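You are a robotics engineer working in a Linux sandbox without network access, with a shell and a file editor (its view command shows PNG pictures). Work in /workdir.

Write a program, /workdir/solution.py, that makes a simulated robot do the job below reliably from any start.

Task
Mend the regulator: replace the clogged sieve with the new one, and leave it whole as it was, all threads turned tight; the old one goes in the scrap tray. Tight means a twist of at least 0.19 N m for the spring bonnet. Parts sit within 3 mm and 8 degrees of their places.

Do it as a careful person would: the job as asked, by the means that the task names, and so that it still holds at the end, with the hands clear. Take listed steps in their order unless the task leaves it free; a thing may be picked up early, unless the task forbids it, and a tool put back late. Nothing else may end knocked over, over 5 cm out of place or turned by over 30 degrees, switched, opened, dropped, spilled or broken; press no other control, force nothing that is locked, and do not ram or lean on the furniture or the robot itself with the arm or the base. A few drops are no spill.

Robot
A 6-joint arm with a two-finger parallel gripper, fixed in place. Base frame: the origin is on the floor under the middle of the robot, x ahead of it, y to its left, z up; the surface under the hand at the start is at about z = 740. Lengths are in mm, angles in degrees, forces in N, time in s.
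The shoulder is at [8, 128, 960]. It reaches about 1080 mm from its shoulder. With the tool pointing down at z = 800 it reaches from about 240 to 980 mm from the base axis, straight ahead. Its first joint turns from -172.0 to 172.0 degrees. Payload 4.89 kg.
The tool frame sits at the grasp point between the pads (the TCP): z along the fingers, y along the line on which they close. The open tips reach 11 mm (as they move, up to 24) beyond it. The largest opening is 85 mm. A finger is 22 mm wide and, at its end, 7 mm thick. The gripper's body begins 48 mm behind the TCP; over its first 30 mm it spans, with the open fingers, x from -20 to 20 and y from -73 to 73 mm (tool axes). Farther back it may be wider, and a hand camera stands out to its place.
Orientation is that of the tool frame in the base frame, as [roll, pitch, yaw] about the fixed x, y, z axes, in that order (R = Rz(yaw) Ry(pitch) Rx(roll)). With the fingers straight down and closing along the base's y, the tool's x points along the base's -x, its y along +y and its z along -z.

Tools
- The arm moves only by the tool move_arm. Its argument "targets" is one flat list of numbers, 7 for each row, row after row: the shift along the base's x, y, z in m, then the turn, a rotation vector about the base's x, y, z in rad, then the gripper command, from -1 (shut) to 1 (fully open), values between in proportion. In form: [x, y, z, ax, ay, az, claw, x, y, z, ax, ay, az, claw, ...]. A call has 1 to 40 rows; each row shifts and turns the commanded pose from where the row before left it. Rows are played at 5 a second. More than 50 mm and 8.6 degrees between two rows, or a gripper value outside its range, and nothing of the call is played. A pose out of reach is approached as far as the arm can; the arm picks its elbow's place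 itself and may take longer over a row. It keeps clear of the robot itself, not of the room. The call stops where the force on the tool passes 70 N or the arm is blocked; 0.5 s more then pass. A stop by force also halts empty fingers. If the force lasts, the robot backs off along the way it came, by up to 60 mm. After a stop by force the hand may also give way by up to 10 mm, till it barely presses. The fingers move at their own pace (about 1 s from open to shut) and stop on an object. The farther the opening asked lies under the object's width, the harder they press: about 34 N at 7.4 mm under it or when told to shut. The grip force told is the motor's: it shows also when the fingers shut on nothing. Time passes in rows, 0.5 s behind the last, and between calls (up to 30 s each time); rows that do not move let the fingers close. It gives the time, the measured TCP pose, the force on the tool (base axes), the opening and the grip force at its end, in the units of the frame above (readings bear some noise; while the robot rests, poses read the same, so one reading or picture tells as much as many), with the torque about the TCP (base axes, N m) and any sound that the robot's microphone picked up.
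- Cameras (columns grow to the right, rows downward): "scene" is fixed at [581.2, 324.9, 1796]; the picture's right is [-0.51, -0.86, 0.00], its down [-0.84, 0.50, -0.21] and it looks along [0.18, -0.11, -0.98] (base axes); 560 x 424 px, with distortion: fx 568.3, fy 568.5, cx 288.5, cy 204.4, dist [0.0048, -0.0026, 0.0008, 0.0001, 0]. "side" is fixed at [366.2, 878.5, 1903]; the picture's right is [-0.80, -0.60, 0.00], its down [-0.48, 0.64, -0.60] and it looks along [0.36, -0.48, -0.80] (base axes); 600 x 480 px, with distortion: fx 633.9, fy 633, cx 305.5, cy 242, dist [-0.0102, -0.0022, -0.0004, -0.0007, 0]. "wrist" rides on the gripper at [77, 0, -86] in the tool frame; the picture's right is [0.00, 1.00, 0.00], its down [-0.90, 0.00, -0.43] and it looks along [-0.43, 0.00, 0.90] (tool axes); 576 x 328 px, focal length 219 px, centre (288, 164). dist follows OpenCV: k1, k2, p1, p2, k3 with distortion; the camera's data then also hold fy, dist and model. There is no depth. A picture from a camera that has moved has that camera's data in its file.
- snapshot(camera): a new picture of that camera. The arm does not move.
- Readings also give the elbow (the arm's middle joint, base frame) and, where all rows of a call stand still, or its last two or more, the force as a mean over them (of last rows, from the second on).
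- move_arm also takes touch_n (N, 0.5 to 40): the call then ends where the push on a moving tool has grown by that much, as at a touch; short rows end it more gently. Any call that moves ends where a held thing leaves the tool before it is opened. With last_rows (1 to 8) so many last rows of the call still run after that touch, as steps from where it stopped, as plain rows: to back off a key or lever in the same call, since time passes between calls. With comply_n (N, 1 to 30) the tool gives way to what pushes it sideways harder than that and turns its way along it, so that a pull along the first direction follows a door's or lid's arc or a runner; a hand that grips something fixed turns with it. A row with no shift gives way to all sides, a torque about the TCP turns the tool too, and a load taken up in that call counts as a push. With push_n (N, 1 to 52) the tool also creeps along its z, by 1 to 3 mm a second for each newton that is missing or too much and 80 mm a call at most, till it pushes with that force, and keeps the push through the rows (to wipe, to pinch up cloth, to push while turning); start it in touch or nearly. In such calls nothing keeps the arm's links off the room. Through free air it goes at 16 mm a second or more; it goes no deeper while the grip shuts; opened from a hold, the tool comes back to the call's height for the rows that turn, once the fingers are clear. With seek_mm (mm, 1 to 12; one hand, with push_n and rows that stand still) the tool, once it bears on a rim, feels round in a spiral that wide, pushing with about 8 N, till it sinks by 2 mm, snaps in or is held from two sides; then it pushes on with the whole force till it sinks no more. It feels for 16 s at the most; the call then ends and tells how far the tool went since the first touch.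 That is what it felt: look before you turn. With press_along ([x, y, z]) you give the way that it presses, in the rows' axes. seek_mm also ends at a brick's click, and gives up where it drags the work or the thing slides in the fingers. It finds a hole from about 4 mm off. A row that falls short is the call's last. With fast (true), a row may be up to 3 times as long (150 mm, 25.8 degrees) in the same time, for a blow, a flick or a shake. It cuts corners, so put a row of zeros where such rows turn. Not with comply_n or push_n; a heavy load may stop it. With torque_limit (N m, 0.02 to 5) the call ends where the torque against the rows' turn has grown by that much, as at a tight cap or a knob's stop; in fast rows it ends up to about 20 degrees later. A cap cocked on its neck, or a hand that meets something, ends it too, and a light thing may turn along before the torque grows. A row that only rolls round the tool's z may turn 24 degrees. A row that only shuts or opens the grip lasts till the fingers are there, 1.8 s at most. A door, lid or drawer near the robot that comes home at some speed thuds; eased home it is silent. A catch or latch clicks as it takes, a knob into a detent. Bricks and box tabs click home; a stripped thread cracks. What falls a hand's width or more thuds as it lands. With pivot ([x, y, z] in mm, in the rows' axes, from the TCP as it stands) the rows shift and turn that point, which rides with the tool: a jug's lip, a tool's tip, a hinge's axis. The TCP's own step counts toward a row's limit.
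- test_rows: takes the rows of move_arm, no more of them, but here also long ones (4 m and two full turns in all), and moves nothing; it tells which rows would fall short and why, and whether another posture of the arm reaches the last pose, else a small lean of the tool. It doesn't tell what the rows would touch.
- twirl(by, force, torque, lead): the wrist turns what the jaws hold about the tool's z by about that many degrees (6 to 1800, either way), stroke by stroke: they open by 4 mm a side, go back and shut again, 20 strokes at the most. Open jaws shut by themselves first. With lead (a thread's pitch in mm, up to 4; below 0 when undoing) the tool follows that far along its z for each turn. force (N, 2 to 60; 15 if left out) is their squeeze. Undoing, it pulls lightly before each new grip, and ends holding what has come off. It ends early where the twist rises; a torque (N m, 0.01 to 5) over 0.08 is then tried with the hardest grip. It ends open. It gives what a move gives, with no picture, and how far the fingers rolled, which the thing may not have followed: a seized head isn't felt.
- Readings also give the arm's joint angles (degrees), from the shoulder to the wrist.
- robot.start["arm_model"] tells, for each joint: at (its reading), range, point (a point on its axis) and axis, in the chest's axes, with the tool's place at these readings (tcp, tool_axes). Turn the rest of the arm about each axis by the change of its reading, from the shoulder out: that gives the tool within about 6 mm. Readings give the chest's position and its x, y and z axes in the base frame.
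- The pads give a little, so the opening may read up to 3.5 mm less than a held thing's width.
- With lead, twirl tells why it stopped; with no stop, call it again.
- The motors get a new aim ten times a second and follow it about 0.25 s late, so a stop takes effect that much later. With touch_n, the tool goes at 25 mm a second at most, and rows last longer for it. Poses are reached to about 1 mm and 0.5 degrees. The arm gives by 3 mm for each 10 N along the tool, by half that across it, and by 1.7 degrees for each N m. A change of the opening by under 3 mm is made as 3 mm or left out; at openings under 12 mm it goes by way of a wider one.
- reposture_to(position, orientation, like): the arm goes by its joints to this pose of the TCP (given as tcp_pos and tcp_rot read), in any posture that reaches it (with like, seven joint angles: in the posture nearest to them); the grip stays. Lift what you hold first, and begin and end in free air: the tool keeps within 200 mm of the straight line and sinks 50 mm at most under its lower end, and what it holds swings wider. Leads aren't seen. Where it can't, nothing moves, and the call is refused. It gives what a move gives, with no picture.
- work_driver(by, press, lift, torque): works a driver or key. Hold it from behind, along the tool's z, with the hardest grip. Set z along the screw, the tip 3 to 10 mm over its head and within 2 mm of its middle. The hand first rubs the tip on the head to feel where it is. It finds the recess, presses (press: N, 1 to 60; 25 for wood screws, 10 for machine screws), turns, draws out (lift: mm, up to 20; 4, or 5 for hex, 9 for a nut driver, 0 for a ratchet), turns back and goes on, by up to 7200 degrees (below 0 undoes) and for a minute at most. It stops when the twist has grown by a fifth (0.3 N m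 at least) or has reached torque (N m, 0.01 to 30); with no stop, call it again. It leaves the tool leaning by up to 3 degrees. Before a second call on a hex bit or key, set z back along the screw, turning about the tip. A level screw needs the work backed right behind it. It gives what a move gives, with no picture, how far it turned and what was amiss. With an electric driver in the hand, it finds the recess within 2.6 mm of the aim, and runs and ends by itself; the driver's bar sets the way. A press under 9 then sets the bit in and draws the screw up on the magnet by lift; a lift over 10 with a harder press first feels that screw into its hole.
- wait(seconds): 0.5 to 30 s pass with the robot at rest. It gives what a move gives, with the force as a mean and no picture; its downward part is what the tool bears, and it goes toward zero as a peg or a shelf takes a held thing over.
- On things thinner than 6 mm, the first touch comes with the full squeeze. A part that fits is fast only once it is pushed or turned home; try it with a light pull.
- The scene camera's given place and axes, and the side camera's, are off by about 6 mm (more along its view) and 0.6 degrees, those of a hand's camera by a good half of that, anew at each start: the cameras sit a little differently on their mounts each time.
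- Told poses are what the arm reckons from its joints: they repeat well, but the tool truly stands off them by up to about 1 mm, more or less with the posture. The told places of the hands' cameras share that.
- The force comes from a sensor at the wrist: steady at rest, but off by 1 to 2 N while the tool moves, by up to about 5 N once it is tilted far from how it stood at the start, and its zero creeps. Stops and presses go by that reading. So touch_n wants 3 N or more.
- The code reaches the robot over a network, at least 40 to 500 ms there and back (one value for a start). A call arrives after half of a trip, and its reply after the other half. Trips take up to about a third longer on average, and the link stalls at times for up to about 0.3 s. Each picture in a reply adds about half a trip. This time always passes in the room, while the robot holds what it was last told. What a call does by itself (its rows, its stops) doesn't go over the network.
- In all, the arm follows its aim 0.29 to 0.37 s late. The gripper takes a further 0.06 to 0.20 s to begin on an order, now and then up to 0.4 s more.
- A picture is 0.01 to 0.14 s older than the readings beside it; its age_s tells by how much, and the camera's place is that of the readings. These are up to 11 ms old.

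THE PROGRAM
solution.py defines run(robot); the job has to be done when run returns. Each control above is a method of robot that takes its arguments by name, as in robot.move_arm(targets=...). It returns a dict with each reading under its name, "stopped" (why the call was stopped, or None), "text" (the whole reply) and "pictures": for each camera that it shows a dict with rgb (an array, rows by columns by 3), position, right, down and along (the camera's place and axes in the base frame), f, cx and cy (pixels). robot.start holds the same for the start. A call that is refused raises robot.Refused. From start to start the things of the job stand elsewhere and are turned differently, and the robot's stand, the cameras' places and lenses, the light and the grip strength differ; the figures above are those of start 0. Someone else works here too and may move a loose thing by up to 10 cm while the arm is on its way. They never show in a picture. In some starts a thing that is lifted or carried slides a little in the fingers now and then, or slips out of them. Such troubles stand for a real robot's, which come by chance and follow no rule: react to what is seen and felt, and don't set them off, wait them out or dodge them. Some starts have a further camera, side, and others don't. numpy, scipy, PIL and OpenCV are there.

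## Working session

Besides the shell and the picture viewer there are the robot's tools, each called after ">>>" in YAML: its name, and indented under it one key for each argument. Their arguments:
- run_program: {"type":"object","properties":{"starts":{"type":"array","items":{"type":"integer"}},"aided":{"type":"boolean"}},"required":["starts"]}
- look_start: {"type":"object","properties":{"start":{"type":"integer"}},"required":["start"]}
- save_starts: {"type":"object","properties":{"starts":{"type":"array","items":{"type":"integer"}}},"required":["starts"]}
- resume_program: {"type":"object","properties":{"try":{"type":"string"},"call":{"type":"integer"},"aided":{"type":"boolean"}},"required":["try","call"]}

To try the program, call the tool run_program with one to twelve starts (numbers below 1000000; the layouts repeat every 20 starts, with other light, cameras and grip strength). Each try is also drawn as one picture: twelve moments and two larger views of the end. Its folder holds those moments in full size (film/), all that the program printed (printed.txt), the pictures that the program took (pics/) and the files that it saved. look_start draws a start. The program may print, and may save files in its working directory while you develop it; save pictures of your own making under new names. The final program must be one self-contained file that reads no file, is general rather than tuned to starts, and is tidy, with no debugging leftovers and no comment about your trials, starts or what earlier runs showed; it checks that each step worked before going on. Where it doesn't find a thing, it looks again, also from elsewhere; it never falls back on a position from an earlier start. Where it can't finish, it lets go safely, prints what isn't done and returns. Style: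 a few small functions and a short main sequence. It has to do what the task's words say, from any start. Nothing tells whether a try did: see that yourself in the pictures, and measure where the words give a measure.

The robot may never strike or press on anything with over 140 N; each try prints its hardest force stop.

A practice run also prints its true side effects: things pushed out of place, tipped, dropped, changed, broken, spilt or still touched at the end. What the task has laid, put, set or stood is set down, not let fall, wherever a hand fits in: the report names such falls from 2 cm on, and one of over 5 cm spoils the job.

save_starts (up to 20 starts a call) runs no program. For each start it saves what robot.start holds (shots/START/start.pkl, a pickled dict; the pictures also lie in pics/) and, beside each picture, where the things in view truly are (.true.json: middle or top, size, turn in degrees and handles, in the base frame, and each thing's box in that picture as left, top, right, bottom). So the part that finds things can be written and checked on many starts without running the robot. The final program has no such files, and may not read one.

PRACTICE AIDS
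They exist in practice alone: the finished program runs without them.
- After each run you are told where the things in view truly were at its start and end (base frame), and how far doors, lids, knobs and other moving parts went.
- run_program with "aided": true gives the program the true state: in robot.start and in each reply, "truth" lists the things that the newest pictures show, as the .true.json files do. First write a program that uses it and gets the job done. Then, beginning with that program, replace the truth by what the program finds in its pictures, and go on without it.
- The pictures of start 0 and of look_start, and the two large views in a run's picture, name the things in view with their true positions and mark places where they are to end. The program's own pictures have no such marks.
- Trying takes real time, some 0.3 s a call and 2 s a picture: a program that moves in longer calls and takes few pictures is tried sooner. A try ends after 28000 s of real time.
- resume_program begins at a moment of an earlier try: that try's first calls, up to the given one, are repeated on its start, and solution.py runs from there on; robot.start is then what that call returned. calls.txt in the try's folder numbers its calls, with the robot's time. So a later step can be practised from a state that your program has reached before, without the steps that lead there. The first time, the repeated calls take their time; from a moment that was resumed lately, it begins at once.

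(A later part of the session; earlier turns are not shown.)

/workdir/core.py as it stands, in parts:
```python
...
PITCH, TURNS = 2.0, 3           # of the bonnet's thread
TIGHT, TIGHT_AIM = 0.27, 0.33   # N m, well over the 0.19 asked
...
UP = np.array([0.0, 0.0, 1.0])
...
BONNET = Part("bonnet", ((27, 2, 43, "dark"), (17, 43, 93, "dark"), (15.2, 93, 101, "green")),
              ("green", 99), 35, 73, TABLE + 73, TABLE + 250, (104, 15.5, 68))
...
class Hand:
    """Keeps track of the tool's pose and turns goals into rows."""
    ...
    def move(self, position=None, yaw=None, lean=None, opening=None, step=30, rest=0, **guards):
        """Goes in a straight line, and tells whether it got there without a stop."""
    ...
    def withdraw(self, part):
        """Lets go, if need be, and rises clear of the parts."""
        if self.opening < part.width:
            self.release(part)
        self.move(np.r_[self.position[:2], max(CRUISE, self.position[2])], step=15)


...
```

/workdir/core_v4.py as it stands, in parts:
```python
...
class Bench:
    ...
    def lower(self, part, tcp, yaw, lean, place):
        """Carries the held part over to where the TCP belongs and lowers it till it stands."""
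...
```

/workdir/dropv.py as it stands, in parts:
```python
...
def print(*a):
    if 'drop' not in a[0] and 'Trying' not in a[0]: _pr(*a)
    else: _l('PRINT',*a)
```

>>> run_program:
  starts: [700,701,702,703,704,705,706,707,708,709,710,711]

```text
start 700: the program ran to its end; ended at 558 s after 250 calls; force stops 0; side effects: none; picture: runs/049_start700/film.png
truly, at the start (base frame, mm): new sieve middle [849.0, 489.0, 762.0], turned -90.0 degrees; spring bonnet middle [780.0, 290.0, 865.0], turned -90.0 degrees; scrap top [750.0, 10.0, 744.0], turned -90.0 degrees
truly, at the end (base frame, mm): new sieve middle [781.0, 290.0, 814.0], turned -178.0 degrees; spring bonnet middle [780.0, 290.0, 865.0], turned -99.0 degrees; clogged sieve middle [749.0, 12.0, 766.0], turned -90.0 degrees; scrap top [750.0, 10.0, 744.0], turned -90.0 degrees; scrap tray middle [750.0, 10.0, 755.0], turned -90.0 degrees; yellow parts bin middle [1070.0, -190.0, 770.0], turned -90.0 degrees
The regulator is mended.

start 701: the program ran to its end; ended at 591 s after 266 calls; force stops 0; side effects: none; picture: runs/049_start701/film.png
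truly, at the start (base frame, mm): new sieve middle [737.0, 724.0, 762.0], turned -175.0 degrees; spring bonnet middle [730.0, 440.0, 865.0], turned -90.0 degrees; scrap top [700.0, 160.0, 744.0], turned -90.0 degrees
truly, at the end (base frame, mm): new sieve middle [730.0, 441.0, 814.0], turned 67.0 degrees; spring bonnet middle [730.0, 440.0, 865.0], turned -99.0 degrees; clogged sieve middle [700.0, 161.0, 766.0], turned -90.0 degrees; scrap top [700.0, 160.0, 744.0], turned -90.0 degrees; scrap tray middle [700.0, 160.0, 755.0], turned -90.0 degrees; yellow parts bin middle [1020.0, -40.0, 770.0], turned -90.0 degrees
The regulator is mended.

start 702: the program ran to its end; ended at 496 s after 245 calls; force stops 0; side effects: none; picture: runs/049_start702/film.png
truly, at the start (base frame, mm): new sieve middle [634.0, 567.0, 762.0], turned -115.0 degrees; spring bonnet middle [680.0, 390.0, 865.0], turned -90.0 degrees; scrap top [650.0, 110.0, 744.0], turned -90.0 degrees
truly, at the end (base frame, mm): new sieve middle [681.0, 390.0, 814.0], turned -114.0 degrees; spring bonnet middle [680.0, 390.0, 865.0], turned -90.0 degrees; clogged sieve middle [649.0, 109.0, 766.0], turned -90.0 degrees; scrap top [650.0, 110.0, 744.0], turned -90.0 degrees; scrap tray middle [650.0, 110.0, 755.0], turned -90.0 degrees; yellow parts bin middle [970.0, -90.0, 770.0], turned -90.0 degrees
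The regulator is mended.

start 703: the program ran to its end; ended at 593 s after 244 calls; force stops 0; side effects: none; picture: runs/049_start703/film.png
truly, at the start (base frame, mm): new sieve middle [539.0, 440.0, 762.0], turned -80.0 degrees; spring bonnet middle [680.0, 290.0, 865.0], turned -90.0 degrees; scrap top [650.0, 10.0, 744.0], turned -90.0 degrees
truly, at the end (base frame, mm): new sieve middle [680.0, 290.0, 814.0], turned -80.0 degrees; spring bonnet middle [680.0, 290.0, 865.0], turned -89.0 degrees; clogged sieve middle [650.0, 11.0, 766.0], turned -90.0 degrees; scrap top [650.0, 10.0, 744.0], turned -90.0 degrees; scrap tray middle [650.0, 10.0, 755.0], turned -90.0 degrees; yellow parts bin middle [970.0, -190.0, 770.0], turned -90.0 degrees; regulator leaflet middle [919.0, 371.0, 873.0], turned -102.0 degrees
The regulator is mended.

start 704: the program ran to its end; ended at 517 s after 252 calls; force stops 0; side effects: none; picture: runs/049_start704/film.png
truly, at the start (base frame, mm): new sieve middle [688.0, 526.0, 762.0], turned -65.0 degrees; spring bonnet middle [730.0, 390.0, 865.0], turned -90.0 degrees; scrap top [700.0, 110.0, 744.0], turned -90.0 degrees
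truly, at the end (base frame, mm): new sieve middle [730.0, 390.0, 814.0], turned -68.0 degrees; spring bonnet middle [730.0, 390.0, 865.0], turned -100.0 degrees; clogged sieve middle [701.0, 112.0, 766.0], turned -90.0 degrees; scrap top [700.0, 110.0, 744.0], turned -90.0 degrees; scrap tray middle [700.0, 110.0, 755.0], turned -90.0 degrees; regulator leaflet middle [947.0, 415.0, 873.0], turned -103.0 degrees; yellow parts bin middle [1020.0, -90.0, 770.0], turned -90.0 degrees
Trying again: the bonnet is no longer where it was.
The regulator is mended.

start 705: the program ran to its end; ended at 549 s after 265 calls; force stops 0; side effects: none; picture: runs/049_start705/film.png
truly, at the start (base frame, mm): new sieve middle [712.0, 624.0, 762.0], turned 141.0 degrees; spring bonnet middle [730.0, 390.0, 865.0], turned -90.0 degrees; scrap top [700.0, 110.0, 744.0], turned -90.0 degrees
truly, at the end (base frame, mm): new sieve middle [731.0, 390.0, 814.0], turned 23.0 degrees; spring bonnet middle [730.0, 390.0, 865.0], turned -88.0 degrees; clogged sieve middle [699.0, 110.0, 766.0], turned -90.0 degrees; scrap top [700.0, 110.0, 744.0], turned -90.0 degrees; scrap tray middle [700.0, 110.0, 755.0], turned -90.0 degrees; regulator leaflet middle [971.0, 370.0, 873.0], turned -73.0 degrees; yellow parts bin middle [1020.0, -90.0, 770.0], turned -90.0 degrees
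The regulator is mended.

start 706: the program ran to its end; ended at 580 s after 248 calls; force stops 0; side effects: none; picture: runs/049_start706/film.png
truly, at the start (base frame, mm): new sieve middle [483.0, 246.0, 762.0], turned -130.0 degrees; spring bonnet middle [680.0, 290.0, 865.0], turned -90.0 degrees; scrap top [650.0, 10.0, 744.0], turned -90.0 degrees
truly, at the end (base frame, mm): new sieve middle [680.0, 290.0, 814.0], turned -132.0 degrees; spring bonnet middle [680.0, 290.0, 865.0], turned -89.0 degrees; clogged sieve middle [651.0, 12.0, 766.0], turned -90.0 degrees; scrap top [650.0, 10.0, 744.0], turned -90.0 degrees; scrap tray middle [650.0, 10.0, 755.0], turned -90.0 degrees; yellow parts bin middle [970.0, -190.0, 770.0], turned -90.0 degrees; regulator leaflet middle [909.0, 362.0, 873.0], turned -82.0 degrees
The regulator is mended.

start 707: the program ran to its end; ended at 529 s after 267 calls; force stops 0; side effects: none; picture: runs/049_start707/film.png
truly, at the start (base frame, mm): new sieve middle [766.0, 602.0, 762.0], turned -114.0 degrees; spring bonnet middle [730.0, 290.0, 865.0], turned -90.0 degrees; scrap top [700.0, 10.0, 744.0], turned -90.0 degrees
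truly, at the end (base frame, mm): new sieve middle [731.0, 290.0, 814.0], turned 154.0 degrees; spring bonnet middle [730.0, 290.0, 865.0], turned -89.0 degrees; clogged sieve middle [699.0, 12.0, 766.0], turned -90.0 degrees; scrap top [700.0, 10.0, 744.0], turned -90.0 degrees; scrap tray middle [700.0, 10.0, 755.0], turned -90.0 degrees; yellow parts bin middle [1020.0, -190.0, 770.0], turned -90.0 degrees
Trying again: the new sieve is no longer where it was.
The regulator is mended.

start 708: the program ran to its end; ended at 581 s after 262 calls; force stops 0; side effects: none; picture: runs/049_start708/film.png
truly, at the start (base frame, mm): new sieve middle [573.0, 696.0, 762.0], turned 85.0 degrees; spring bonnet middle [780.0, 340.0, 865.0], turned -90.0 degrees; scrap top [750.0, 60.0, 744.0], turned -90.0 degrees
truly, at the end (base frame, mm): new sieve middle [781.0, 340.0, 814.0], turned -44.0 degrees; spring bonnet middle [780.0, 340.0, 865.0], turned -87.0 degrees; clogged sieve middle [750.0, 57.0, 766.0], turned -90.0 degrees; scrap top [750.0, 60.0, 744.0], turned -90.0 degrees; scrap tray middle [750.0, 60.0, 755.0], turned -90.0 degrees; regulator leaflet middle [1023.0, 337.0, 873.0], turned -77.0 degrees; yellow parts bin middle [1070.0, -140.0, 770.0], turned -90.0 degrees
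The regulator is mended.

start 709: the program ran to its end; ended at 470 s after 244 calls; force stops 0; side effects: none; picture: runs/049_start709/film.png
truly, at the start (base frame, mm): new sieve middle [605.0, 608.0, 762.0], turned -44.0 degrees; spring bonnet middle [680.0, 390.0, 865.0], turned -90.0 degrees; scrap top [650.0, 110.0, 744.0], turned -90.0 degrees; scrap tray middle [650.0, 110.0, 755.0], turned -90.0 degrees
truly, at the end (base frame, mm): new sieve middle [680.0, 390.0, 814.0], turned -45.0 degrees; spring bonnet middle [680.0, 390.0, 865.0], turned -89.0 degrees; clogged sieve middle [651.0, 111.0, 766.0], turned -90.0 degrees; scrap top [650.0, 110.0, 744.0], turned -90.0 degrees; scrap tray middle [650.0, 110.0, 755.0], turned -90.0 degrees; regulator leaflet middle [911.0, 401.0, 873.0], turned -78.0 degrees; yellow parts bin middle [970.0, -90.0, 770.0], turned -90.0 degrees
The regulator is mended.

start 710: the program ran to its end; ended at 577 s after 265 calls; force stops 0; side effects: none; picture: runs/049_start710/film.png
truly, at the start (base frame, mm): new sieve middle [633.0, 781.0, 762.0], turned 168.0 degrees; spring bonnet middle [680.0, 490.0, 865.0], turned -90.0 degrees; scrap top [650.0, 210.0, 744.0], turned -90.0 degrees; scrap tray middle [650.0, 210.0, 755.0], turned -90.0 degrees
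truly, at the end (base frame, mm): new sieve middle [680.0, 491.0, 814.0], turned 44.0 degrees; spring bonnet middle [680.0, 490.0, 865.0], turned -87.0 degrees; clogged sieve middle [651.0, 211.0, 766.0], turned -90.0 degrees; scrap top [650.0, 210.0, 744.0], turned -90.0 degrees; scrap tray middle [650.0, 210.0, 755.0], turned -90.0 degrees; regulator leaflet middle [962.0, 481.0, 873.0], turned -70.0 degrees; yellow parts bin middle [970.0, 10.0, 770.0], turned -90.0 degrees
The regulator is mended.

start 711: the program ran to its end; ended at 571 s after 248 calls; force stops 0; side effects: none; picture: runs/049_start711/film.png
truly, at the start (base frame, mm): new sieve middle [516.0, 395.0, 762.0], turned 5.0 degrees; spring bonnet middle [680.0, 390.0, 865.0], turned -90.0 degrees; scrap top [650.0, 110.0, 744.0], turned -90.0 degrees
truly, at the end (base frame, mm): new sieve middle [680.0, 391.0, 814.0], turned 3.0 degrees; spring bonnet middle [680.0, 390.0, 865.0], turned -90.0 degrees; clogged sieve middle [650.0, 110.0, 766.0], turned -90.0 degrees; scrap top [650.0, 110.0, 744.0], turned -90.0 degrees; scrap tray middle [650.0, 110.0, 755.0], turned -90.0 degrees; yellow parts bin middle [970.0, -90.0, 770.0], turned -90.0 degrees
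The regulator is mended.
```

View /workdir/runs/049_start707/film.png

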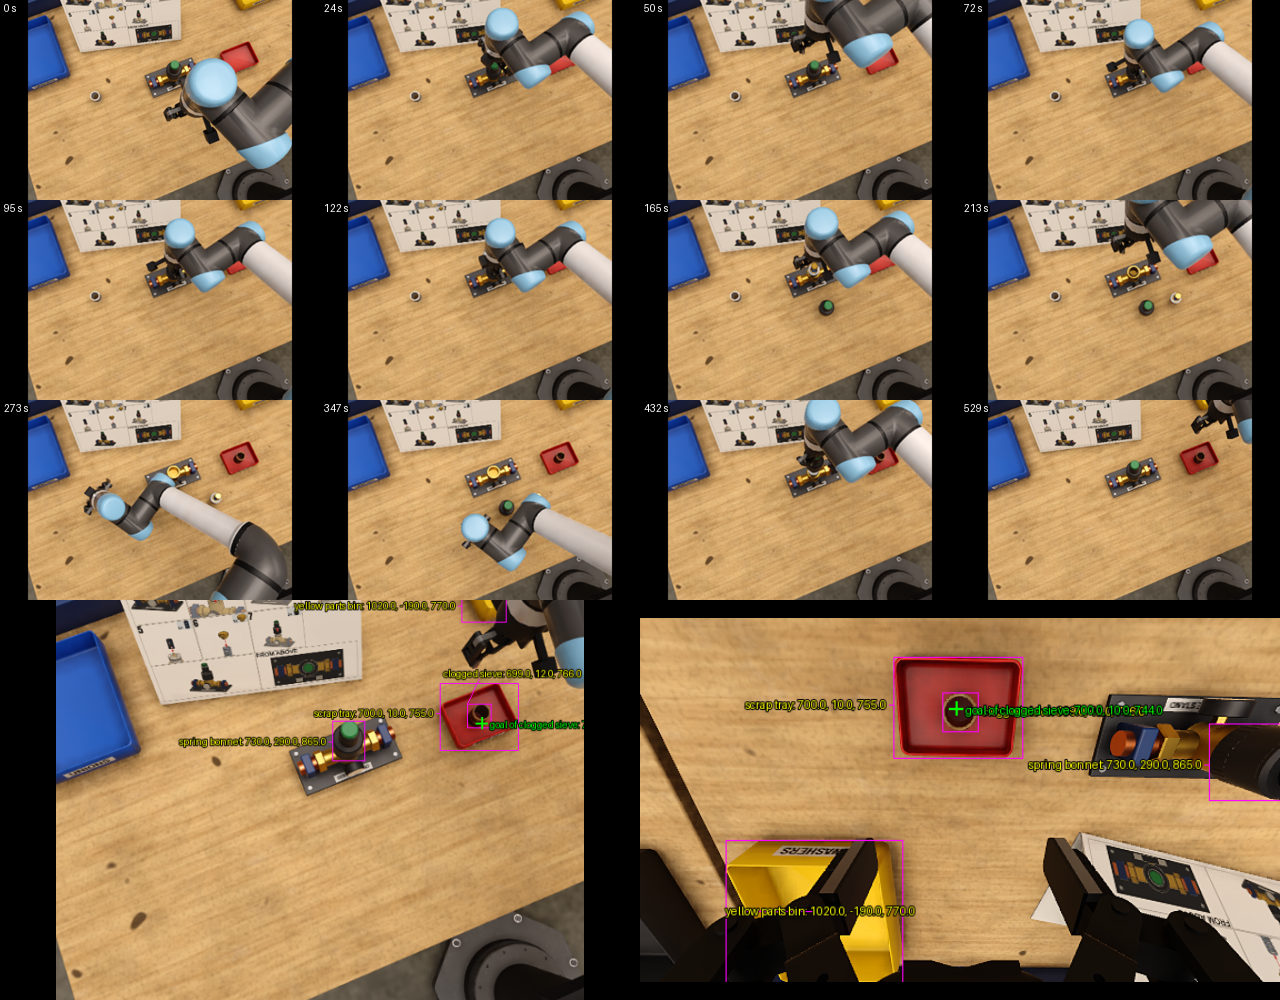

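>>> run_program:
  starts: [712,713,714,715,716,717,718,719,720,721,722,723]

```text
start 712: the program ran to its end; ended at 501 s after 244 calls; force stops 0; side effects: none; picture: runs/050_start712/film.png
truly, at the start (base frame, mm): new sieve middle [527.0, 650.0, 762.0], turned 115.0 degrees; spring bonnet middle [680.0, 590.0, 865.0], turned -90.0 degrees; scrap top [650.0, 310.0, 744.0], turned -90.0 degrees
truly, at the end (base frame, mm): new sieve middle [680.0, 590.0, 814.0], turned 116.0 degrees; spring bonnet middle [680.0, 590.0, 865.0], turned -88.0 degrees; clogged sieve middle [651.0, 311.0, 766.0], turned -90.0 degrees; scrap top [650.0, 310.0, 744.0], turned -90.0 degrees; scrap tray middle [650.0, 310.0, 755.0], turned -90.0 degrees; regulator leaflet middle [986.0, 552.0, 873.0], turned -70.0 degrees; yellow parts bin middle [970.0, 110.0, 770.0], turned -90.0 degrees
The regulator is mended.

start 713: the program ran to its end; ended at 562 s after 249 calls; force stops 0; side effects: none; picture: runs/050_start713/film.png
truly, at the start (base frame, mm): new sieve middle [660.0, 617.0, 762.0], turned 104.0 degrees; spring bonnet middle [730.0, 440.0, 865.0], turned -90.0 degrees; scrap top [700.0, 160.0, 744.0], turned -90.0 degrees
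truly, at the end (base frame, mm): new sieve middle [730.0, 440.0, 814.0], turned -13.0 degrees; spring bonnet middle [730.0, 440.0, 865.0], turned -87.0 degrees; clogged sieve middle [701.0, 159.0, 766.0], turned -90.0 degrees; scrap top [700.0, 160.0, 744.0], turned -90.0 degrees; scrap tray middle [700.0, 160.0, 755.0], turned -90.0 degrees; yellow parts bin middle [1020.0, -40.0, 770.0], turned -90.0 degrees; regulator leaflet middle [951.0, 537.0, 873.0], turned -101.0 degrees
The regulator is mended.

start 714: the program ran to its end; ended at 481 s after 250 calls; force stops 0; side effects: none; picture: runs/050_start714/film.png
truly, at the start (base frame, mm): new sieve middle [698.0, 546.0, 762.0], turned -50.0 degrees; spring bonnet middle [680.0, 390.0, 865.0], turned -90.0 degrees; scrap top [650.0, 110.0, 744.0], turned -90.0 degrees
truly, at the end (base frame, mm): new sieve middle [680.0, 390.0, 814.0], turned -49.0 degrees; spring bonnet middle [680.0, 390.0, 865.0], turned -87.0 degrees; clogged sieve middle [650.0, 110.0, 766.0], turned -90.0 degrees; scrap top [650.0, 110.0, 744.0], turned -90.0 degrees; scrap tray middle [650.0, 110.0, 755.0], turned -90.0 degrees; regulator leaflet middle [928.0, 373.0, 873.0], turned -92.0 degrees; yellow parts bin middle [970.0, -90.0, 770.0], turned -90.0 degrees
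Trying again: the bonnet is no longer where it was.
The regulator is mended.

start 715: the program ran to its end; ended at 593 s after 272 calls; force stops 0; side effects: none; picture: runs/050_start715/film.png
truly, at the start (base frame, mm): new sieve middle [789.0, 584.0, 762.0], turned -143.0 degrees; spring bonnet middle [680.0, 440.0, 865.0], turned -90.0 degrees; scrap top [650.0, 160.0, 744.0], turned -90.0 degrees
truly, at the end (base frame, mm): new sieve middle [681.0, 440.0, 814.0], turned 128.0 degrees; spring bonnet middle [680.0, 440.0, 865.0], turned -88.0 degrees; clogged sieve middle [651.0, 160.0, 766.0], turned -90.0 degrees; scrap top [650.0, 160.0, 744.0], turned -90.0 degrees; scrap tray middle [650.0, 160.0, 755.0], turned -90.0 degrees; yellow parts bin middle [970.0, -40.0, 770.0], turned -90.0 degrees
Trying again: the new sieve is no longer where it was.
The regulator is mended.

start 716: the program ran to its end; ended at 495 s after 232 calls; force stops 0; side effects: none; picture: runs/050_start716/film.png
truly, at the start (base frame, mm): new sieve middle [573.0, 682.0, 762.0], turned -119.0 degrees; spring bonnet middle [680.0, 440.0, 865.0], turned -90.0 degrees; scrap top [650.0, 160.0, 744.0], turned -90.0 degrees
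truly, at the end (base frame, mm): new sieve middle [680.0, 440.0, 814.0], turned -119.0 degrees; spring bonnet middle [680.0, 440.0, 865.0], turned -87.0 degrees; clogged sieve middle [652.0, 161.0, 766.0], turned -90.0 degrees; scrap top [650.0, 160.0, 744.0], turned -90.0 degrees; scrap tray middle [650.0, 160.0, 755.0], turned -90.0 degrees; yellow parts bin middle [970.0, -40.0, 770.0], turned -90.0 degrees; regulator leaflet middle [1036.0, 415.0, 873.0], turned -94.0 degrees
The regulator is mended.

start 717: the program ran to its end; ended at 502 s after 253 calls; force stops 0; side effects: none; picture: runs/050_start717/film.png
truly, at the start (base frame, mm): new sieve middle [766.0, 533.0, 762.0], turned -83.0 degrees; spring bonnet middle [730.0, 340.0, 865.0], turned -90.0 degrees; scrap top [700.0, 60.0, 744.0], turned -90.0 degrees
truly, at the end (base frame, mm): new sieve middle [730.0, 339.0, 814.0], turned -178.0 degrees; spring bonnet middle [730.0, 340.0, 865.0], turned -89.0 degrees; clogged sieve middle [700.0, 61.0, 766.0], turned -90.0 degrees; scrap top [700.0, 60.0, 744.0], turned -90.0 degrees; scrap tray middle [700.0, 60.0, 755.0], turned -90.0 degrees; yellow parts bin middle [1020.0, -140.0, 770.0], turned -90.0 degrees
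The regulator is mended.

start 718: the program ran to its end; ended at 474 s after 232 calls; force stops 0; side effects: none; picture: runs/050_start718/film.png
truly, at the start (base frame, mm): new sieve middle [751.0, 296.0, 762.0], turned 139.0 degrees; spring bonnet middle [680.0, 190.0, 865.0], turned -90.0 degrees; scrap top [650.0, -90.0, 744.0], turned -90.0 degrees
truly, at the end (base frame, mm): new sieve middle [680.0, 190.0, 814.0], turned 135.0 degrees; spring bonnet middle [680.0, 190.0, 865.0], turned -89.0 degrees; clogged sieve middle [650.0, -88.0, 766.0], turned -90.0 degrees; scrap top [650.0, -90.0, 744.0], turned -90.0 degrees; scrap tray middle [650.0, -90.0, 755.0], turned -90.0 degrees; regulator leaflet middle [963.0, 163.0, 873.0], turned -70.0 degrees; yellow parts bin middle [970.0, -290.0, 770.0], turned -90.0 degrees
The regulator is mended.

start 719: the program ran to its end; ended at 539 s after 248 calls; force stops 0; side effects: none; picture: runs/050_start719/film.png
truly, at the start (base frame, mm): new sieve middle [442.0, 423.0, 762.0], turned -116.0 degrees; spring bonnet middle [680.0, 390.0, 865.0], turned -90.0 degrees; scrap top [650.0, 110.0, 744.0], turned -90.0 degrees
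truly, at the end (base frame, mm): new sieve middle [681.0, 390.0, 814.0], turned -113.0 degrees; spring bonnet middle [680.0, 390.0, 865.0], turned -88.0 degrees; clogged sieve middle [651.0, 112.0, 766.0], turned -90.0 degrees; scrap top [650.0, 110.0, 744.0], turned -90.0 degrees; scrap tray middle [650.0, 110.0, 755.0], turned -90.0 degrees; regulator leaflet middle [945.0, 394.0, 873.0], turned -76.0 degrees; yellow parts bin middle [970.0, -90.0, 770.0], turned -90.0 degrees
The regulator is mended.

start 720: the program ran to its end; ended at 626 s after 265 calls; force stops 0; side effects: none; picture: runs/050_start720/film.png
truly, at the start (base frame, mm): new sieve middle [849.0, 489.0, 762.0], turned -90.0 degrees; spring bonnet middle [780.0, 290.0, 865.0], turned -90.0 degrees; scrap top [750.0, 10.0, 744.0], turned -90.0 degrees
truly, at the end (base frame, mm): new sieve middle [781.0, 290.0, 814.0], turned -178.0 degrees; spring bonnet middle [780.0, 290.0, 865.0], turned -88.0 degrees; clogged sieve middle [749.0, 10.0, 766.0], turned -90.0 degrees; scrap top [750.0, 10.0, 744.0], turned -90.0 degrees; scrap tray middle [750.0, 10.0, 755.0], turned -90.0 degrees; yellow parts bin middle [1070.0, -190.0, 770.0], turned -90.0 degrees
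The regulator is mended.

start 721: the program ran to its end; ended at 523 s after 248 calls; force stops 0; side effects: none; picture: runs/050_start721/film.png
truly, at the start (base frame, mm): new sieve middle [737.0, 724.0, 762.0], turned -175.0 degrees; spring bonnet middle [730.0, 440.0, 865.0], turned -90.0 degrees; scrap top [700.0, 160.0, 744.0], turned -90.0 degrees; scrap tray middle [700.0, 160.0, 755.0], turned -90.0 degrees
truly, at the end (base frame, mm): new sieve middle [730.0, 440.0, 814.0], turned 64.0 degrees; spring bonnet middle [730.0, 440.0, 865.0], turned -89.0 degrees; clogged sieve middle [701.0, 159.0, 766.0], turned -90.0 degrees; scrap top [700.0, 160.0, 744.0], turned -90.0 degrees; scrap tray middle [700.0, 160.0, 755.0], turned -90.0 degrees; yellow parts bin middle [1020.0, -40.0, 770.0], turned -90.0 degrees
The regulator is mended.

start 722: the program ran to its end; ended at 475 s after 241 calls; force stops 0; side effects: none; picture: runs/050_start722/film.png
truly, at the start (base frame, mm): new sieve middle [634.0, 567.0, 762.0], turned -115.0 degrees; spring bonnet middle [680.0, 390.0, 865.0], turned -90.0 degrees; scrap top [650.0, 110.0, 744.0], turned -90.0 degrees
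truly, at the end (base frame, mm): new sieve middle [680.0, 389.0, 814.0], turned -113.0 degrees; spring bonnet middle [680.0, 390.0, 865.0], turned -89.0 degrees; clogged sieve middle [650.0, 109.0, 766.0], turned -90.0 degrees; scrap top [650.0, 110.0, 744.0], turned -90.0 degrees; scrap tray middle [650.0, 110.0, 755.0], turned -90.0 degrees; yellow parts bin middle [970.0, -90.0, 770.0], turned -90.0 degrees
Trying again: stopped in row 7: the held thing left the tool; the commanded pose is now the measured one.
The regulator is mended.

start 723: the program ran to its end; ended at 547 s after 245 calls; force stops 0; side effects: none; picture: runs/050_start723/film.png
truly, at the start (base frame, mm): new sieve middle [539.0, 440.0, 762.0], turned -80.0 degrees; spring bonnet middle [680.0, 290.0, 865.0], turned -90.0 degrees; scrap top [650.0, 10.0, 744.0], turned -90.0 degrees; scrap tray middle [650.0, 10.0, 755.0], turned -90.0 degrees
truly, at the end (base frame, mm): new sieve middle [680.0, 290.0, 814.0], turned -80.0 degrees; spring bonnet middle [680.0, 290.0, 865.0], turned -89.0 degrees; clogged sieve middle [649.0, 10.0, 766.0], turned -90.0 degrees; scrap top [650.0, 10.0, 744.0], turned -90.0 degrees; scrap tray middle [650.0, 10.0, 755.0], turned -90.0 degrees; yellow parts bin middle [970.0, -190.0, 770.0], turned -90.0 degrees; regulator leaflet middle [919.0, 371.0, 873.0], turned -102.0 degrees
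The regulator is mended.
```

>>> run_program:
  starts: [8104,8105,8106,8107,8108,8109,8110,8111,8112,8113,8114,8115]

```text
start 8104: the program ran to its end; ended at 515 s after 244 calls; force stops 0; side effects: none; picture: runs/051_start8104/film.png
truly, at the start (base frame, mm): new sieve middle [688.0, 526.0, 762.0], turned -65.0 degrees; spring bonnet middle [730.0, 390.0, 865.0], turned -90.0 degrees; scrap top [700.0, 110.0, 744.0], turned -90.0 degrees
truly, at the end (base frame, mm): new sieve middle [731.0, 390.0, 814.0], turned -68.0 degrees; spring bonnet middle [730.0, 390.0, 865.0], turned -89.0 degrees; clogged sieve middle [700.0, 113.0, 766.0], turned -90.0 degrees; scrap top [700.0, 110.0, 744.0], turned -90.0 degrees; scrap tray middle [700.0, 110.0, 755.0], turned -90.0 degrees; regulator leaflet middle [947.0, 415.0, 873.0], turned -103.0 degrees; yellow parts bin middle [1020.0, -90.0, 770.0], turned -90.0 degrees
The regulator is mended.

start 8105: the program ran to its end; ended at 560 s after 262 calls; force stops 0; side effects: none; picture: runs/051_start8105/film.png
truly, at the start (base frame, mm): new sieve middle [712.0, 624.0, 762.0], turned 141.0 degrees; spring bonnet middle [730.0, 390.0, 865.0], turned -90.0 degrees; scrap top [700.0, 110.0, 744.0], turned -90.0 degrees
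truly, at the end (base frame, mm): new sieve middle [730.0, 390.0, 814.0], turned 24.0 degrees; spring bonnet middle [730.0, 390.0, 865.0], turned -88.0 degrees; clogged sieve middle [700.0, 110.0, 766.0], turned -90.0 degrees; scrap top [700.0, 110.0, 744.0], turned -90.0 degrees; scrap tray middle [700.0, 110.0, 755.0], turned -90.0 degrees; regulator leaflet middle [971.0, 370.0, 873.0], turned -73.0 degrees; yellow parts bin middle [1020.0, -90.0, 770.0], turned -90.0 degrees
Trying again: stopped in row 7: the held thing left the tool; the commanded pose is now the measured one.
The regulator is mended.

start 8106: the program ran to its end; ended at 460 s after 236 calls; force stops 0; side effects: none; picture: runs/051_start8106/film.png
truly, at the start (base frame, mm): new sieve middle [483.0, 246.0, 762.0], turned -130.0 degrees; spring bonnet middle [680.0, 290.0, 865.0], turned -90.0 degrees; scrap top [650.0, 10.0, 744.0], turned -90.0 degrees; scrap tray middle [650.0, 10.0, 755.0], turned -90.0 degrees
truly, at the end (base frame, mm): new sieve middle [680.0, 290.0, 814.0], turned -133.0 degrees; spring bonnet middle [680.0, 290.0, 865.0], turned -89.0 degrees; clogged sieve middle [651.0, 11.0, 766.0], turned -90.0 degrees; scrap top [650.0, 10.0, 744.0], turned -90.0 degrees; scrap tray middle [650.0, 10.0, 755.0], turned -90.0 degrees; yellow parts bin middle [970.0, -190.0, 770.0], turned -90.0 degrees; regulator leaflet middle [909.0, 362.0, 873.0], turned -82.0 degrees
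The regulator is mended.

start 8107: the program ran to its end; ended at 650 s after 266 calls; force stops 0; side effects: none; picture: runs/051_start8107/film.png
truly, at the start (base frame, mm): new sieve middle [766.0, 602.0, 762.0], turned -114.0 degrees; spring bonnet middle [730.0, 290.0, 865.0], turned -90.0 degrees; scrap top [700.0, 10.0, 744.0], turned -90.0 degrees
truly, at the end (base frame, mm): new sieve middle [731.0, 290.0, 814.0], turned 133.0 degrees; spring bonnet middle [730.0, 290.0, 865.0], turned -90.0 degrees; clogged sieve middle [701.0, 10.0, 766.0], turned -90.0 degrees; scrap top [700.0, 10.0, 744.0], turned -90.0 degrees; scrap tray middle [700.0, 10.0, 755.0], turned -90.0 degrees; yellow parts bin middle [1020.0, -190.0, 770.0], turned -90.0 degrees
The regulator is mended.

start 8108: the program ran to its end; ended at 521 s after 254 calls; force stops 0; side effects: none; picture: runs/051_start8108/film.png
truly, at the start (base frame, mm): new sieve middle [573.0, 696.0, 762.0], turned 85.0 degrees; spring bonnet middle [780.0, 340.0, 865.0], turned -90.0 degrees; scrap top [750.0, 60.0, 744.0], turned -90.0 degrees
truly, at the end (base frame, mm): new sieve middle [780.0, 340.0, 814.0], turned -45.0 degrees; spring bonnet middle [780.0, 340.0, 865.0], turned -89.0 degrees; clogged sieve middle [751.0, 60.0, 766.0], turned -90.0 degrees; scrap top [750.0, 60.0, 744.0], turned -90.0 degrees; scrap tray middle [750.0, 60.0, 755.0], turned -90.0 degrees; regulator leaflet middle [1023.0, 337.0, 873.0], turned -77.0 degrees; yellow parts bin middle [1070.0, -140.0, 770.0], turned -90.0 degrees
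The regulator is mended.

start 8109: the program ran to its end; ended at 462 s after 232 calls; force stops 0; side effects: none; picture: runs/051_start8109/film.png
truly, at the start (base frame, mm): new sieve middle [605.0, 608.0, 762.0], turned -44.0 degrees; spring bonnet middle [680.0, 390.0, 865.0], turned -90.0 degrees; scrap top [650.0, 110.0, 744.0], turned -90.0 degrees; scrap tray middle [650.0, 110.0, 755.0], turned -90.0 degrees
truly, at the end (base frame, mm): new sieve middle [681.0, 390.0, 814.0], turned -45.0 degrees; spring bonnet middle [680.0, 390.0, 865.0], turned -89.0 degrees; clogged sieve middle [648.0, 111.0, 766.0], turned -90.0 degrees; scrap top [650.0, 110.0, 744.0], turned -90.0 degrees; scrap tray middle [650.0, 110.0, 755.0], turned -90.0 degrees; regulator leaflet middle [911.0, 401.0, 873.0], turned -78.0 degrees; yellow parts bin middle [970.0, -90.0, 770.0], turned -90.0 degrees
The regulator is mended.

start 8110: the program ran to its end; ended at 624 s after 260 calls; force stops 0; side effects: none; picture: runs/051_start8110/film.png
truly, at the start (base frame, mm): new sieve middle [633.0, 781.0, 762.0], turned 168.0 degrees; spring bonnet middle [680.0, 490.0, 865.0], turned -90.0 degrees; scrap top [650.0, 210.0, 744.0], turned -90.0 degrees
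truly, at the end (base frame, mm): new sieve middle [680.0, 490.0, 814.0], turned 45.0 degrees; spring bonnet middle [680.0, 490.0, 865.0], turned -89.0 degrees; clogged sieve middle [651.0, 212.0, 766.0], turned -90.0 degrees; scrap top [650.0, 210.0, 744.0], turned -90.0 degrees; scrap tray middle [650.0, 210.0, 755.0], turned -90.0 degrees; regulator leaflet middle [962.0, 481.0, 873.0], turned -70.0 degrees; yellow parts bin middle [970.0, 10.0, 770.0], turned -90.0 degrees
The regulator is mended.

start 8111: the program ran to its end; ended at 673 s after 275 calls; force stops 0; side effects: none; picture: runs/051_start8111/film.png
truly, at the start (base frame, mm): new sieve middle [516.0, 395.0, 762.0], turned 5.0 degrees; spring bonnet middle [680.0, 390.0, 865.0], turned -90.0 degrees; scrap top [650.0, 110.0, 744.0], turned -90.0 degrees
truly, at the end (base frame, mm): new sieve middle [680.0, 390.0, 814.0], turned 5.0 degrees; spring bonnet middle [680.0, 390.0, 865.0], turned -88.0 degrees; clogged sieve middle [650.0, 110.0, 766.0], turned -90.0 degrees; scrap top [650.0, 110.0, 744.0], turned -90.0 degrees; scrap tray middle [650.0, 110.0, 755.0], turned -90.0 degrees; yellow parts bin middle [970.0, -90.0, 770.0], turned -90.0 degrees
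Trying again: the new sieve is no longer where it was.
The regulator is mended.

start 8112: the program ran to its end; ended at 550 s after 244 calls; force stops 0; side effects: none; picture: runs/051_start8112/film.png
truly, at the start (base frame, mm): new sieve middle [527.0, 650.0, 762.0], turned 115.0 degrees; spring bonnet middle [680.0, 590.0, 865.0], turned -90.0 degrees; scrap top [650.0, 310.0, 744.0], turned -90.0 degrees
truly, at the end (base frame, mm): new sieve middle [680.0, 590.0, 814.0], turned 115.0 degrees; spring bonnet middle [680.0, 590.0, 865.0], turned -90.0 degrees; clogged sieve middle [650.0, 311.0, 766.0], turned -90.0 degrees; scrap top [650.0, 310.0, 744.0], turned -90.0 degrees; scrap tray middle [650.0, 310.0, 755.0], turned -90.0 degrees; regulator leaflet middle [986.0, 552.0, 873.0], turned -70.0 degrees; yellow parts bin middle [970.0, 110.0, 770.0], turned -90.0 degrees
The regulator is mended.

start 8113: the program ran to its end; ended at 521 s after 254 calls; force stops 0; side effects: none; picture: runs/051_start8113/film.png
truly, at the start (base frame, mm): new sieve middle [660.0, 617.0, 762.0], turned 104.0 degrees; spring bonnet middle [730.0, 440.0, 865.0], turned -90.0 degrees; scrap top [700.0, 160.0, 744.0], turned -90.0 degrees; scrap tray middle [700.0, 160.0, 755.0], turned -90.0 degrees
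truly, at the end (base frame, mm): new sieve middle [731.0, 439.0, 814.0], turned -22.0 degrees; spring bonnet middle [730.0, 440.0, 865.0], turned -86.0 degrees; clogged sieve middle [700.0, 159.0, 766.0], turned -90.0 degrees; scrap top [700.0, 160.0, 744.0], turned -90.0 degrees; scrap tray middle [700.0, 160.0, 755.0], turned -90.0 degrees; yellow parts bin middle [1020.0, -40.0, 770.0], turned -90.0 degrees; regulator leaflet middle [951.0, 537.0, 873.0], turned -101.0 degrees
The regulator is mended.

start 8114: the program ran to its end; ended at 556 s after 244 calls; force stops 0; side effects: none; picture: runs/051_start8114/film.png
truly, at the start (base frame, mm): new sieve middle [698.0, 546.0, 762.0], turned -50.0 degrees; spring bonnet middle [680.0, 390.0, 865.0], turned -90.0 degrees; scrap top [650.0, 110.0, 744.0], turned -90.0 degrees; scrap tray middle [650.0, 110.0, 755.0], turned -90.0 degrees
truly, at the end (base frame, mm): new sieve middle [680.0, 390.0, 814.0], turned -46.0 degrees; spring bonnet middle [680.0, 390.0, 865.0], turned -89.0 degrees; clogged sieve middle [650.0, 111.0, 766.0], turned -90.0 degrees; scrap top [650.0, 110.0, 744.0], turned -90.0 degrees; scrap tray middle [650.0, 110.0, 755.0], turned -90.0 degrees; regulator leaflet middle [928.0, 373.0, 873.0], turned -92.0 degrees; yellow parts bin middle [970.0, -90.0, 770.0], turned -90.0 degrees
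The regulator is mended.

start 8115: the program ran to its end; ended at 572 s after 260 calls; force stops 0; side effects: none; picture: runs/051_start8115/film.png
truly, at the start (base frame, mm): new sieve middle [789.0, 584.0, 762.0], turned -143.0 degrees; spring bonnet middle [680.0, 440.0, 865.0], turned -90.0 degrees; scrap top [650.0, 160.0, 744.0], turned -90.0 degrees
truly, at the end (base frame, mm): new sieve middle [680.0, 440.0, 814.0], turned 134.0 degrees; spring bonnet middle [680.0, 440.0, 865.0], turned -88.0 degrees; clogged sieve middle [651.0, 160.0, 766.0], turned -90.0 degrees; scrap top [650.0, 160.0, 744.0], turned -90.0 degrees; scrap tray middle [650.0, 160.0, 755.0], turned -90.0 degrees; yellow parts bin middle [970.0, -40.0, 770.0], turned -90.0 degrees
The regulator is mended.
```

```bash
cd /workdir && cmp core.py solution.py && echo same; ls runs/050_start722 runs/050_start722/film | head -40; for r in 049_start700 049_start701 049_start704 049_start702; do echo == $r; tail -22 runs/$r/calls.txt | tr '\n' ';'; echo; done
```

```text
same
runs/050_start722:
calls.txt
film
film.png
pics
printed.txt
solution.py

runs/050_start722/film:
00_0s.png
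01_24s.png
02_48s.png
03_71s.png
04_96s.png
05_123s.png
06_150s.png
07_195s.png
08_250s.png
09_315s.png
10_395s.png
11_475s.png
== 049_start700
229 513.2 s move_arm;230 514.9 s move_arm;231 516.0 s move_arm;232 518.9 s move_arm;233 521.7 s move_arm;234 524.6 s move_arm;235 526.3 s move_arm;236 527.4 s move_arm;237 530.3 s move_arm;238 532.2 s move_arm;239 535.1 s move_arm;240 537.0 s move_arm;241 538.9 s move_arm;242 540.8 s move_arm;243 542.5 s move_arm;244 544.8 s move_arm;245 550.5 s move_arm;246 550.7 s snapshot;247 553.9 s move_arm;248 554.1 s snapshot;249 557.4 s move_arm;250 557.6 s snapshot;
== 049_start701
245 545.5 s move_arm;246 547.6 s move_arm;247 548.8 s move_arm;248 551.6 s move_arm;249 554.2 s move_arm;250 557.1 s move_arm;251 559.2 s move_arm;252 560.3 s move_arm;253 563.2 s move_arm;254 565.3 s move_arm;255 568.2 s move_arm;256 570.1 s move_arm;257 572.0 s move_arm;258 573.9 s move_arm;259 576.0 s move_arm;260 578.1 s move_arm;261 583.8 s move_arm;262 584.0 s snapshot;263 587.2 s move_arm;264 587.4 s snapshot;265 590.5 s move_arm;266 590.8 s snapshot;
== 049_start704
231 473.7 s move_arm;232 475.7 s move_arm;233 476.7 s move_arm;234 479.5 s move_arm;235 481.5 s move_arm;236 484.4 s move_arm;237 486.4 s move_arm;238 487.4 s move_arm;239 490.2 s move_arm;240 492.0 s move_arm;241 494.8 s move_arm;242 496.7 s move_arm;243 498.6 s move_arm;244 500.4 s move_arm;245 502.4 s move_arm;246 504.4 s move_arm;247 510.4 s move_arm;248 510.6 s snapshot;249 513.7 s move_arm;250 513.9 s snapshot;251 517.0 s move_arm;252 517.2 s snapshot;
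== 049_start702
224 452.6 s move_arm;225 455.4 s move_arm;226 457.6 s move_arm;227 458.6 s move_arm;228 461.4 s move_arm;229 463.1 s move_arm;230 465.9 s move_arm;231 467.9 s move_arm;232 468.9 s move_arm;233 471.6 s move_arm;234 474.1 s move_arm;235 477.1 s move_arm;236 478.8 s move_arm;237 480.6 s move_arm;238 482.1 s move_arm;239 484.1 s move_arm;240 489.5 s move_arm;241 489.6 s snapshot;242 492.6 s move_arm;243 492.7 s snapshot;244 495.8 s move_arm;245 495.9 s snapshot;
```

View /workdir/runs/050_start722/film.png

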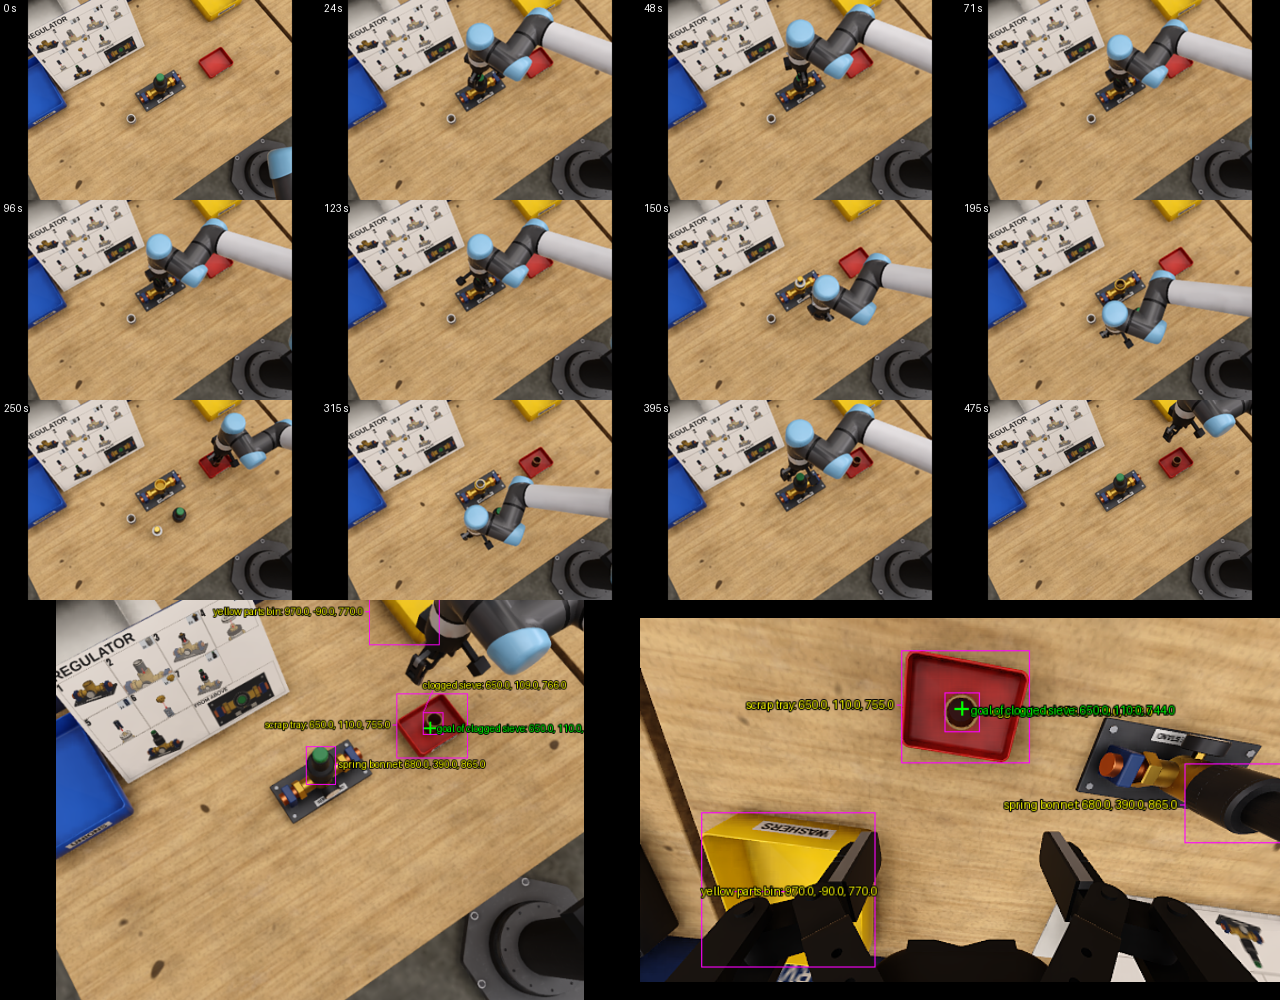

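View /workdir/runs/051_start8105/film.png

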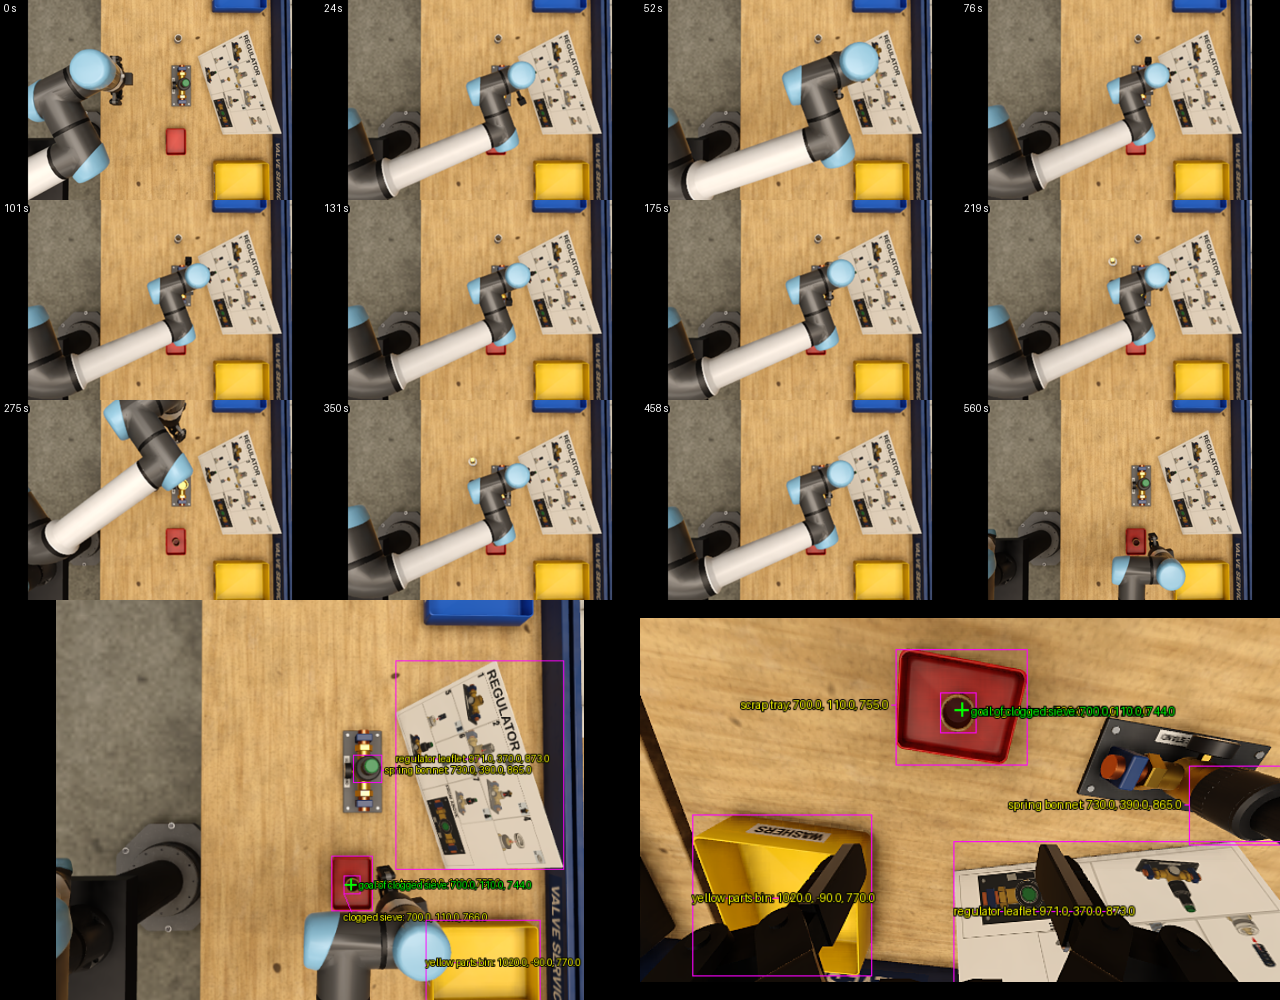

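```bash
cd /workdir && cat > probe.py <<'EOF'


def run(robot):
    hand = Hand(robot)
    hand.opening = BONNET.width - 9
    def show(tag):
        r = hand.reading
        print(tag, r["time_s"], "yaw %.1f" % hand.yaw, "T", r["wrist_torque"][2], "g", r["grip_force"], "z", r["tcp_pos"][2],
              {k: v for k, v in r.items() if "sound" in k}, (r.get("stopped") or "")[:40],
              [l for l in r["text"].splitlines() if "sound" in l.lower() or "crack" in l.lower()])
    show("start")
    hand.yaw = 90.0 if abs(hand.yaw - 90) < 2 else hand.yaw
    hand.move(lean=0)
    hand.move(hand.position - PITCH / 2 * UP, -90, torque_limit=0.3)
    show("stroke")
    for _ in range(10):
        hand.move(yaw=hand.yaw - 3.5, rest=3)
        show("snug")
        if hand.reading["wrist_torque"][2] >= TIGHT_AIM:
            break
    hand.withdraw(BONNET)
EOF
cat core.py probe.py > solution.py
```

```text
(no output)
```

>>> resume_program:
  try: "049_start700"
  call: 238

```text
start 700: the program ran to its end; ended at 546 s after 7 calls; force stops 0; side effects: none; picture: runs/052_start700/film.png
truly, at the start (base frame, mm): new sieve middle [849.0, 489.0, 762.0], turned -90.0 degrees; spring bonnet middle [780.0, 290.0, 865.0], turned -90.0 degrees; scrap top [750.0, 10.0, 744.0], turned -90.0 degrees
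truly, at the end (base frame, mm): new sieve middle [781.0, 290.0, 814.0], turned -178.0 degrees; spring bonnet middle [780.0, 290.0, 865.0], turned -99.0 degrees; clogged sieve middle [749.0, 12.0, 766.0], turned -90.0 degrees; scrap top [750.0, 10.0, 744.0], turned -90.0 degrees; scrap tray middle [750.0, 10.0, 755.0], turned -90.0 degrees; regulator leaflet middle [1121.0, 325.0, 873.0], turned -89.0 degrees
start 532.2 yaw 90.2 T 0.0 g 23.1 z 885.9 {}  []
stroke 536.4 yaw -90.0 T 0.23 g 23.3 z 884.8 {}  []
snug 538.4 yaw -93.5 T 0.28 g 22.8 z 884.8 {}  []
snug 540.3 yaw -97.0 T 0.3 g 23.0 z 884.7 {}  []
snug 542.1 yaw -100.5 T 0.34 g 23.0 z 884.7 {}  []
```

>>> resume_program:
  try: "049_start704"
  call: 240

```text
start 704: the program ran to its end; ended at 505 s after 7 calls; force stops 0; side effects: none; picture: runs/053_start704/film.png
truly, at the start (base frame, mm): new sieve middle [688.0, 526.0, 762.0], turned -65.0 degrees; spring bonnet middle [730.0, 390.0, 865.0], turned -90.0 degrees; scrap top [700.0, 110.0, 744.0], turned -90.0 degrees
truly, at the end (base frame, mm): new sieve middle [730.0, 390.0, 814.0], turned -68.0 degrees; spring bonnet middle [730.0, 390.0, 865.0], turned -100.0 degrees; clogged sieve middle [701.0, 112.0, 766.0], turned -90.0 degrees; scrap top [700.0, 110.0, 744.0], turned -90.0 degrees; regulator leaflet middle [947.0, 415.0, 873.0], turned -103.0 degrees; scrap tray middle [700.0, 110.0, 755.0], turned -90.0 degrees
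start 492.0 yaw 90.2 T -0.01 g 20.8 z 887.6 {}  []
stroke 496.0 yaw -90.0 T 0.22 g 20.8 z 886.5 {}  []
snug 497.8 yaw -93.5 T 0.24 g 20.8 z 886.5 {}  []
snug 499.6 yaw -97.0 T 0.31 g 20.1 z 886.5 {}  []
snug 501.4 yaw -100.5 T 0.34 g 21.0 z 886.5 {}  []
```

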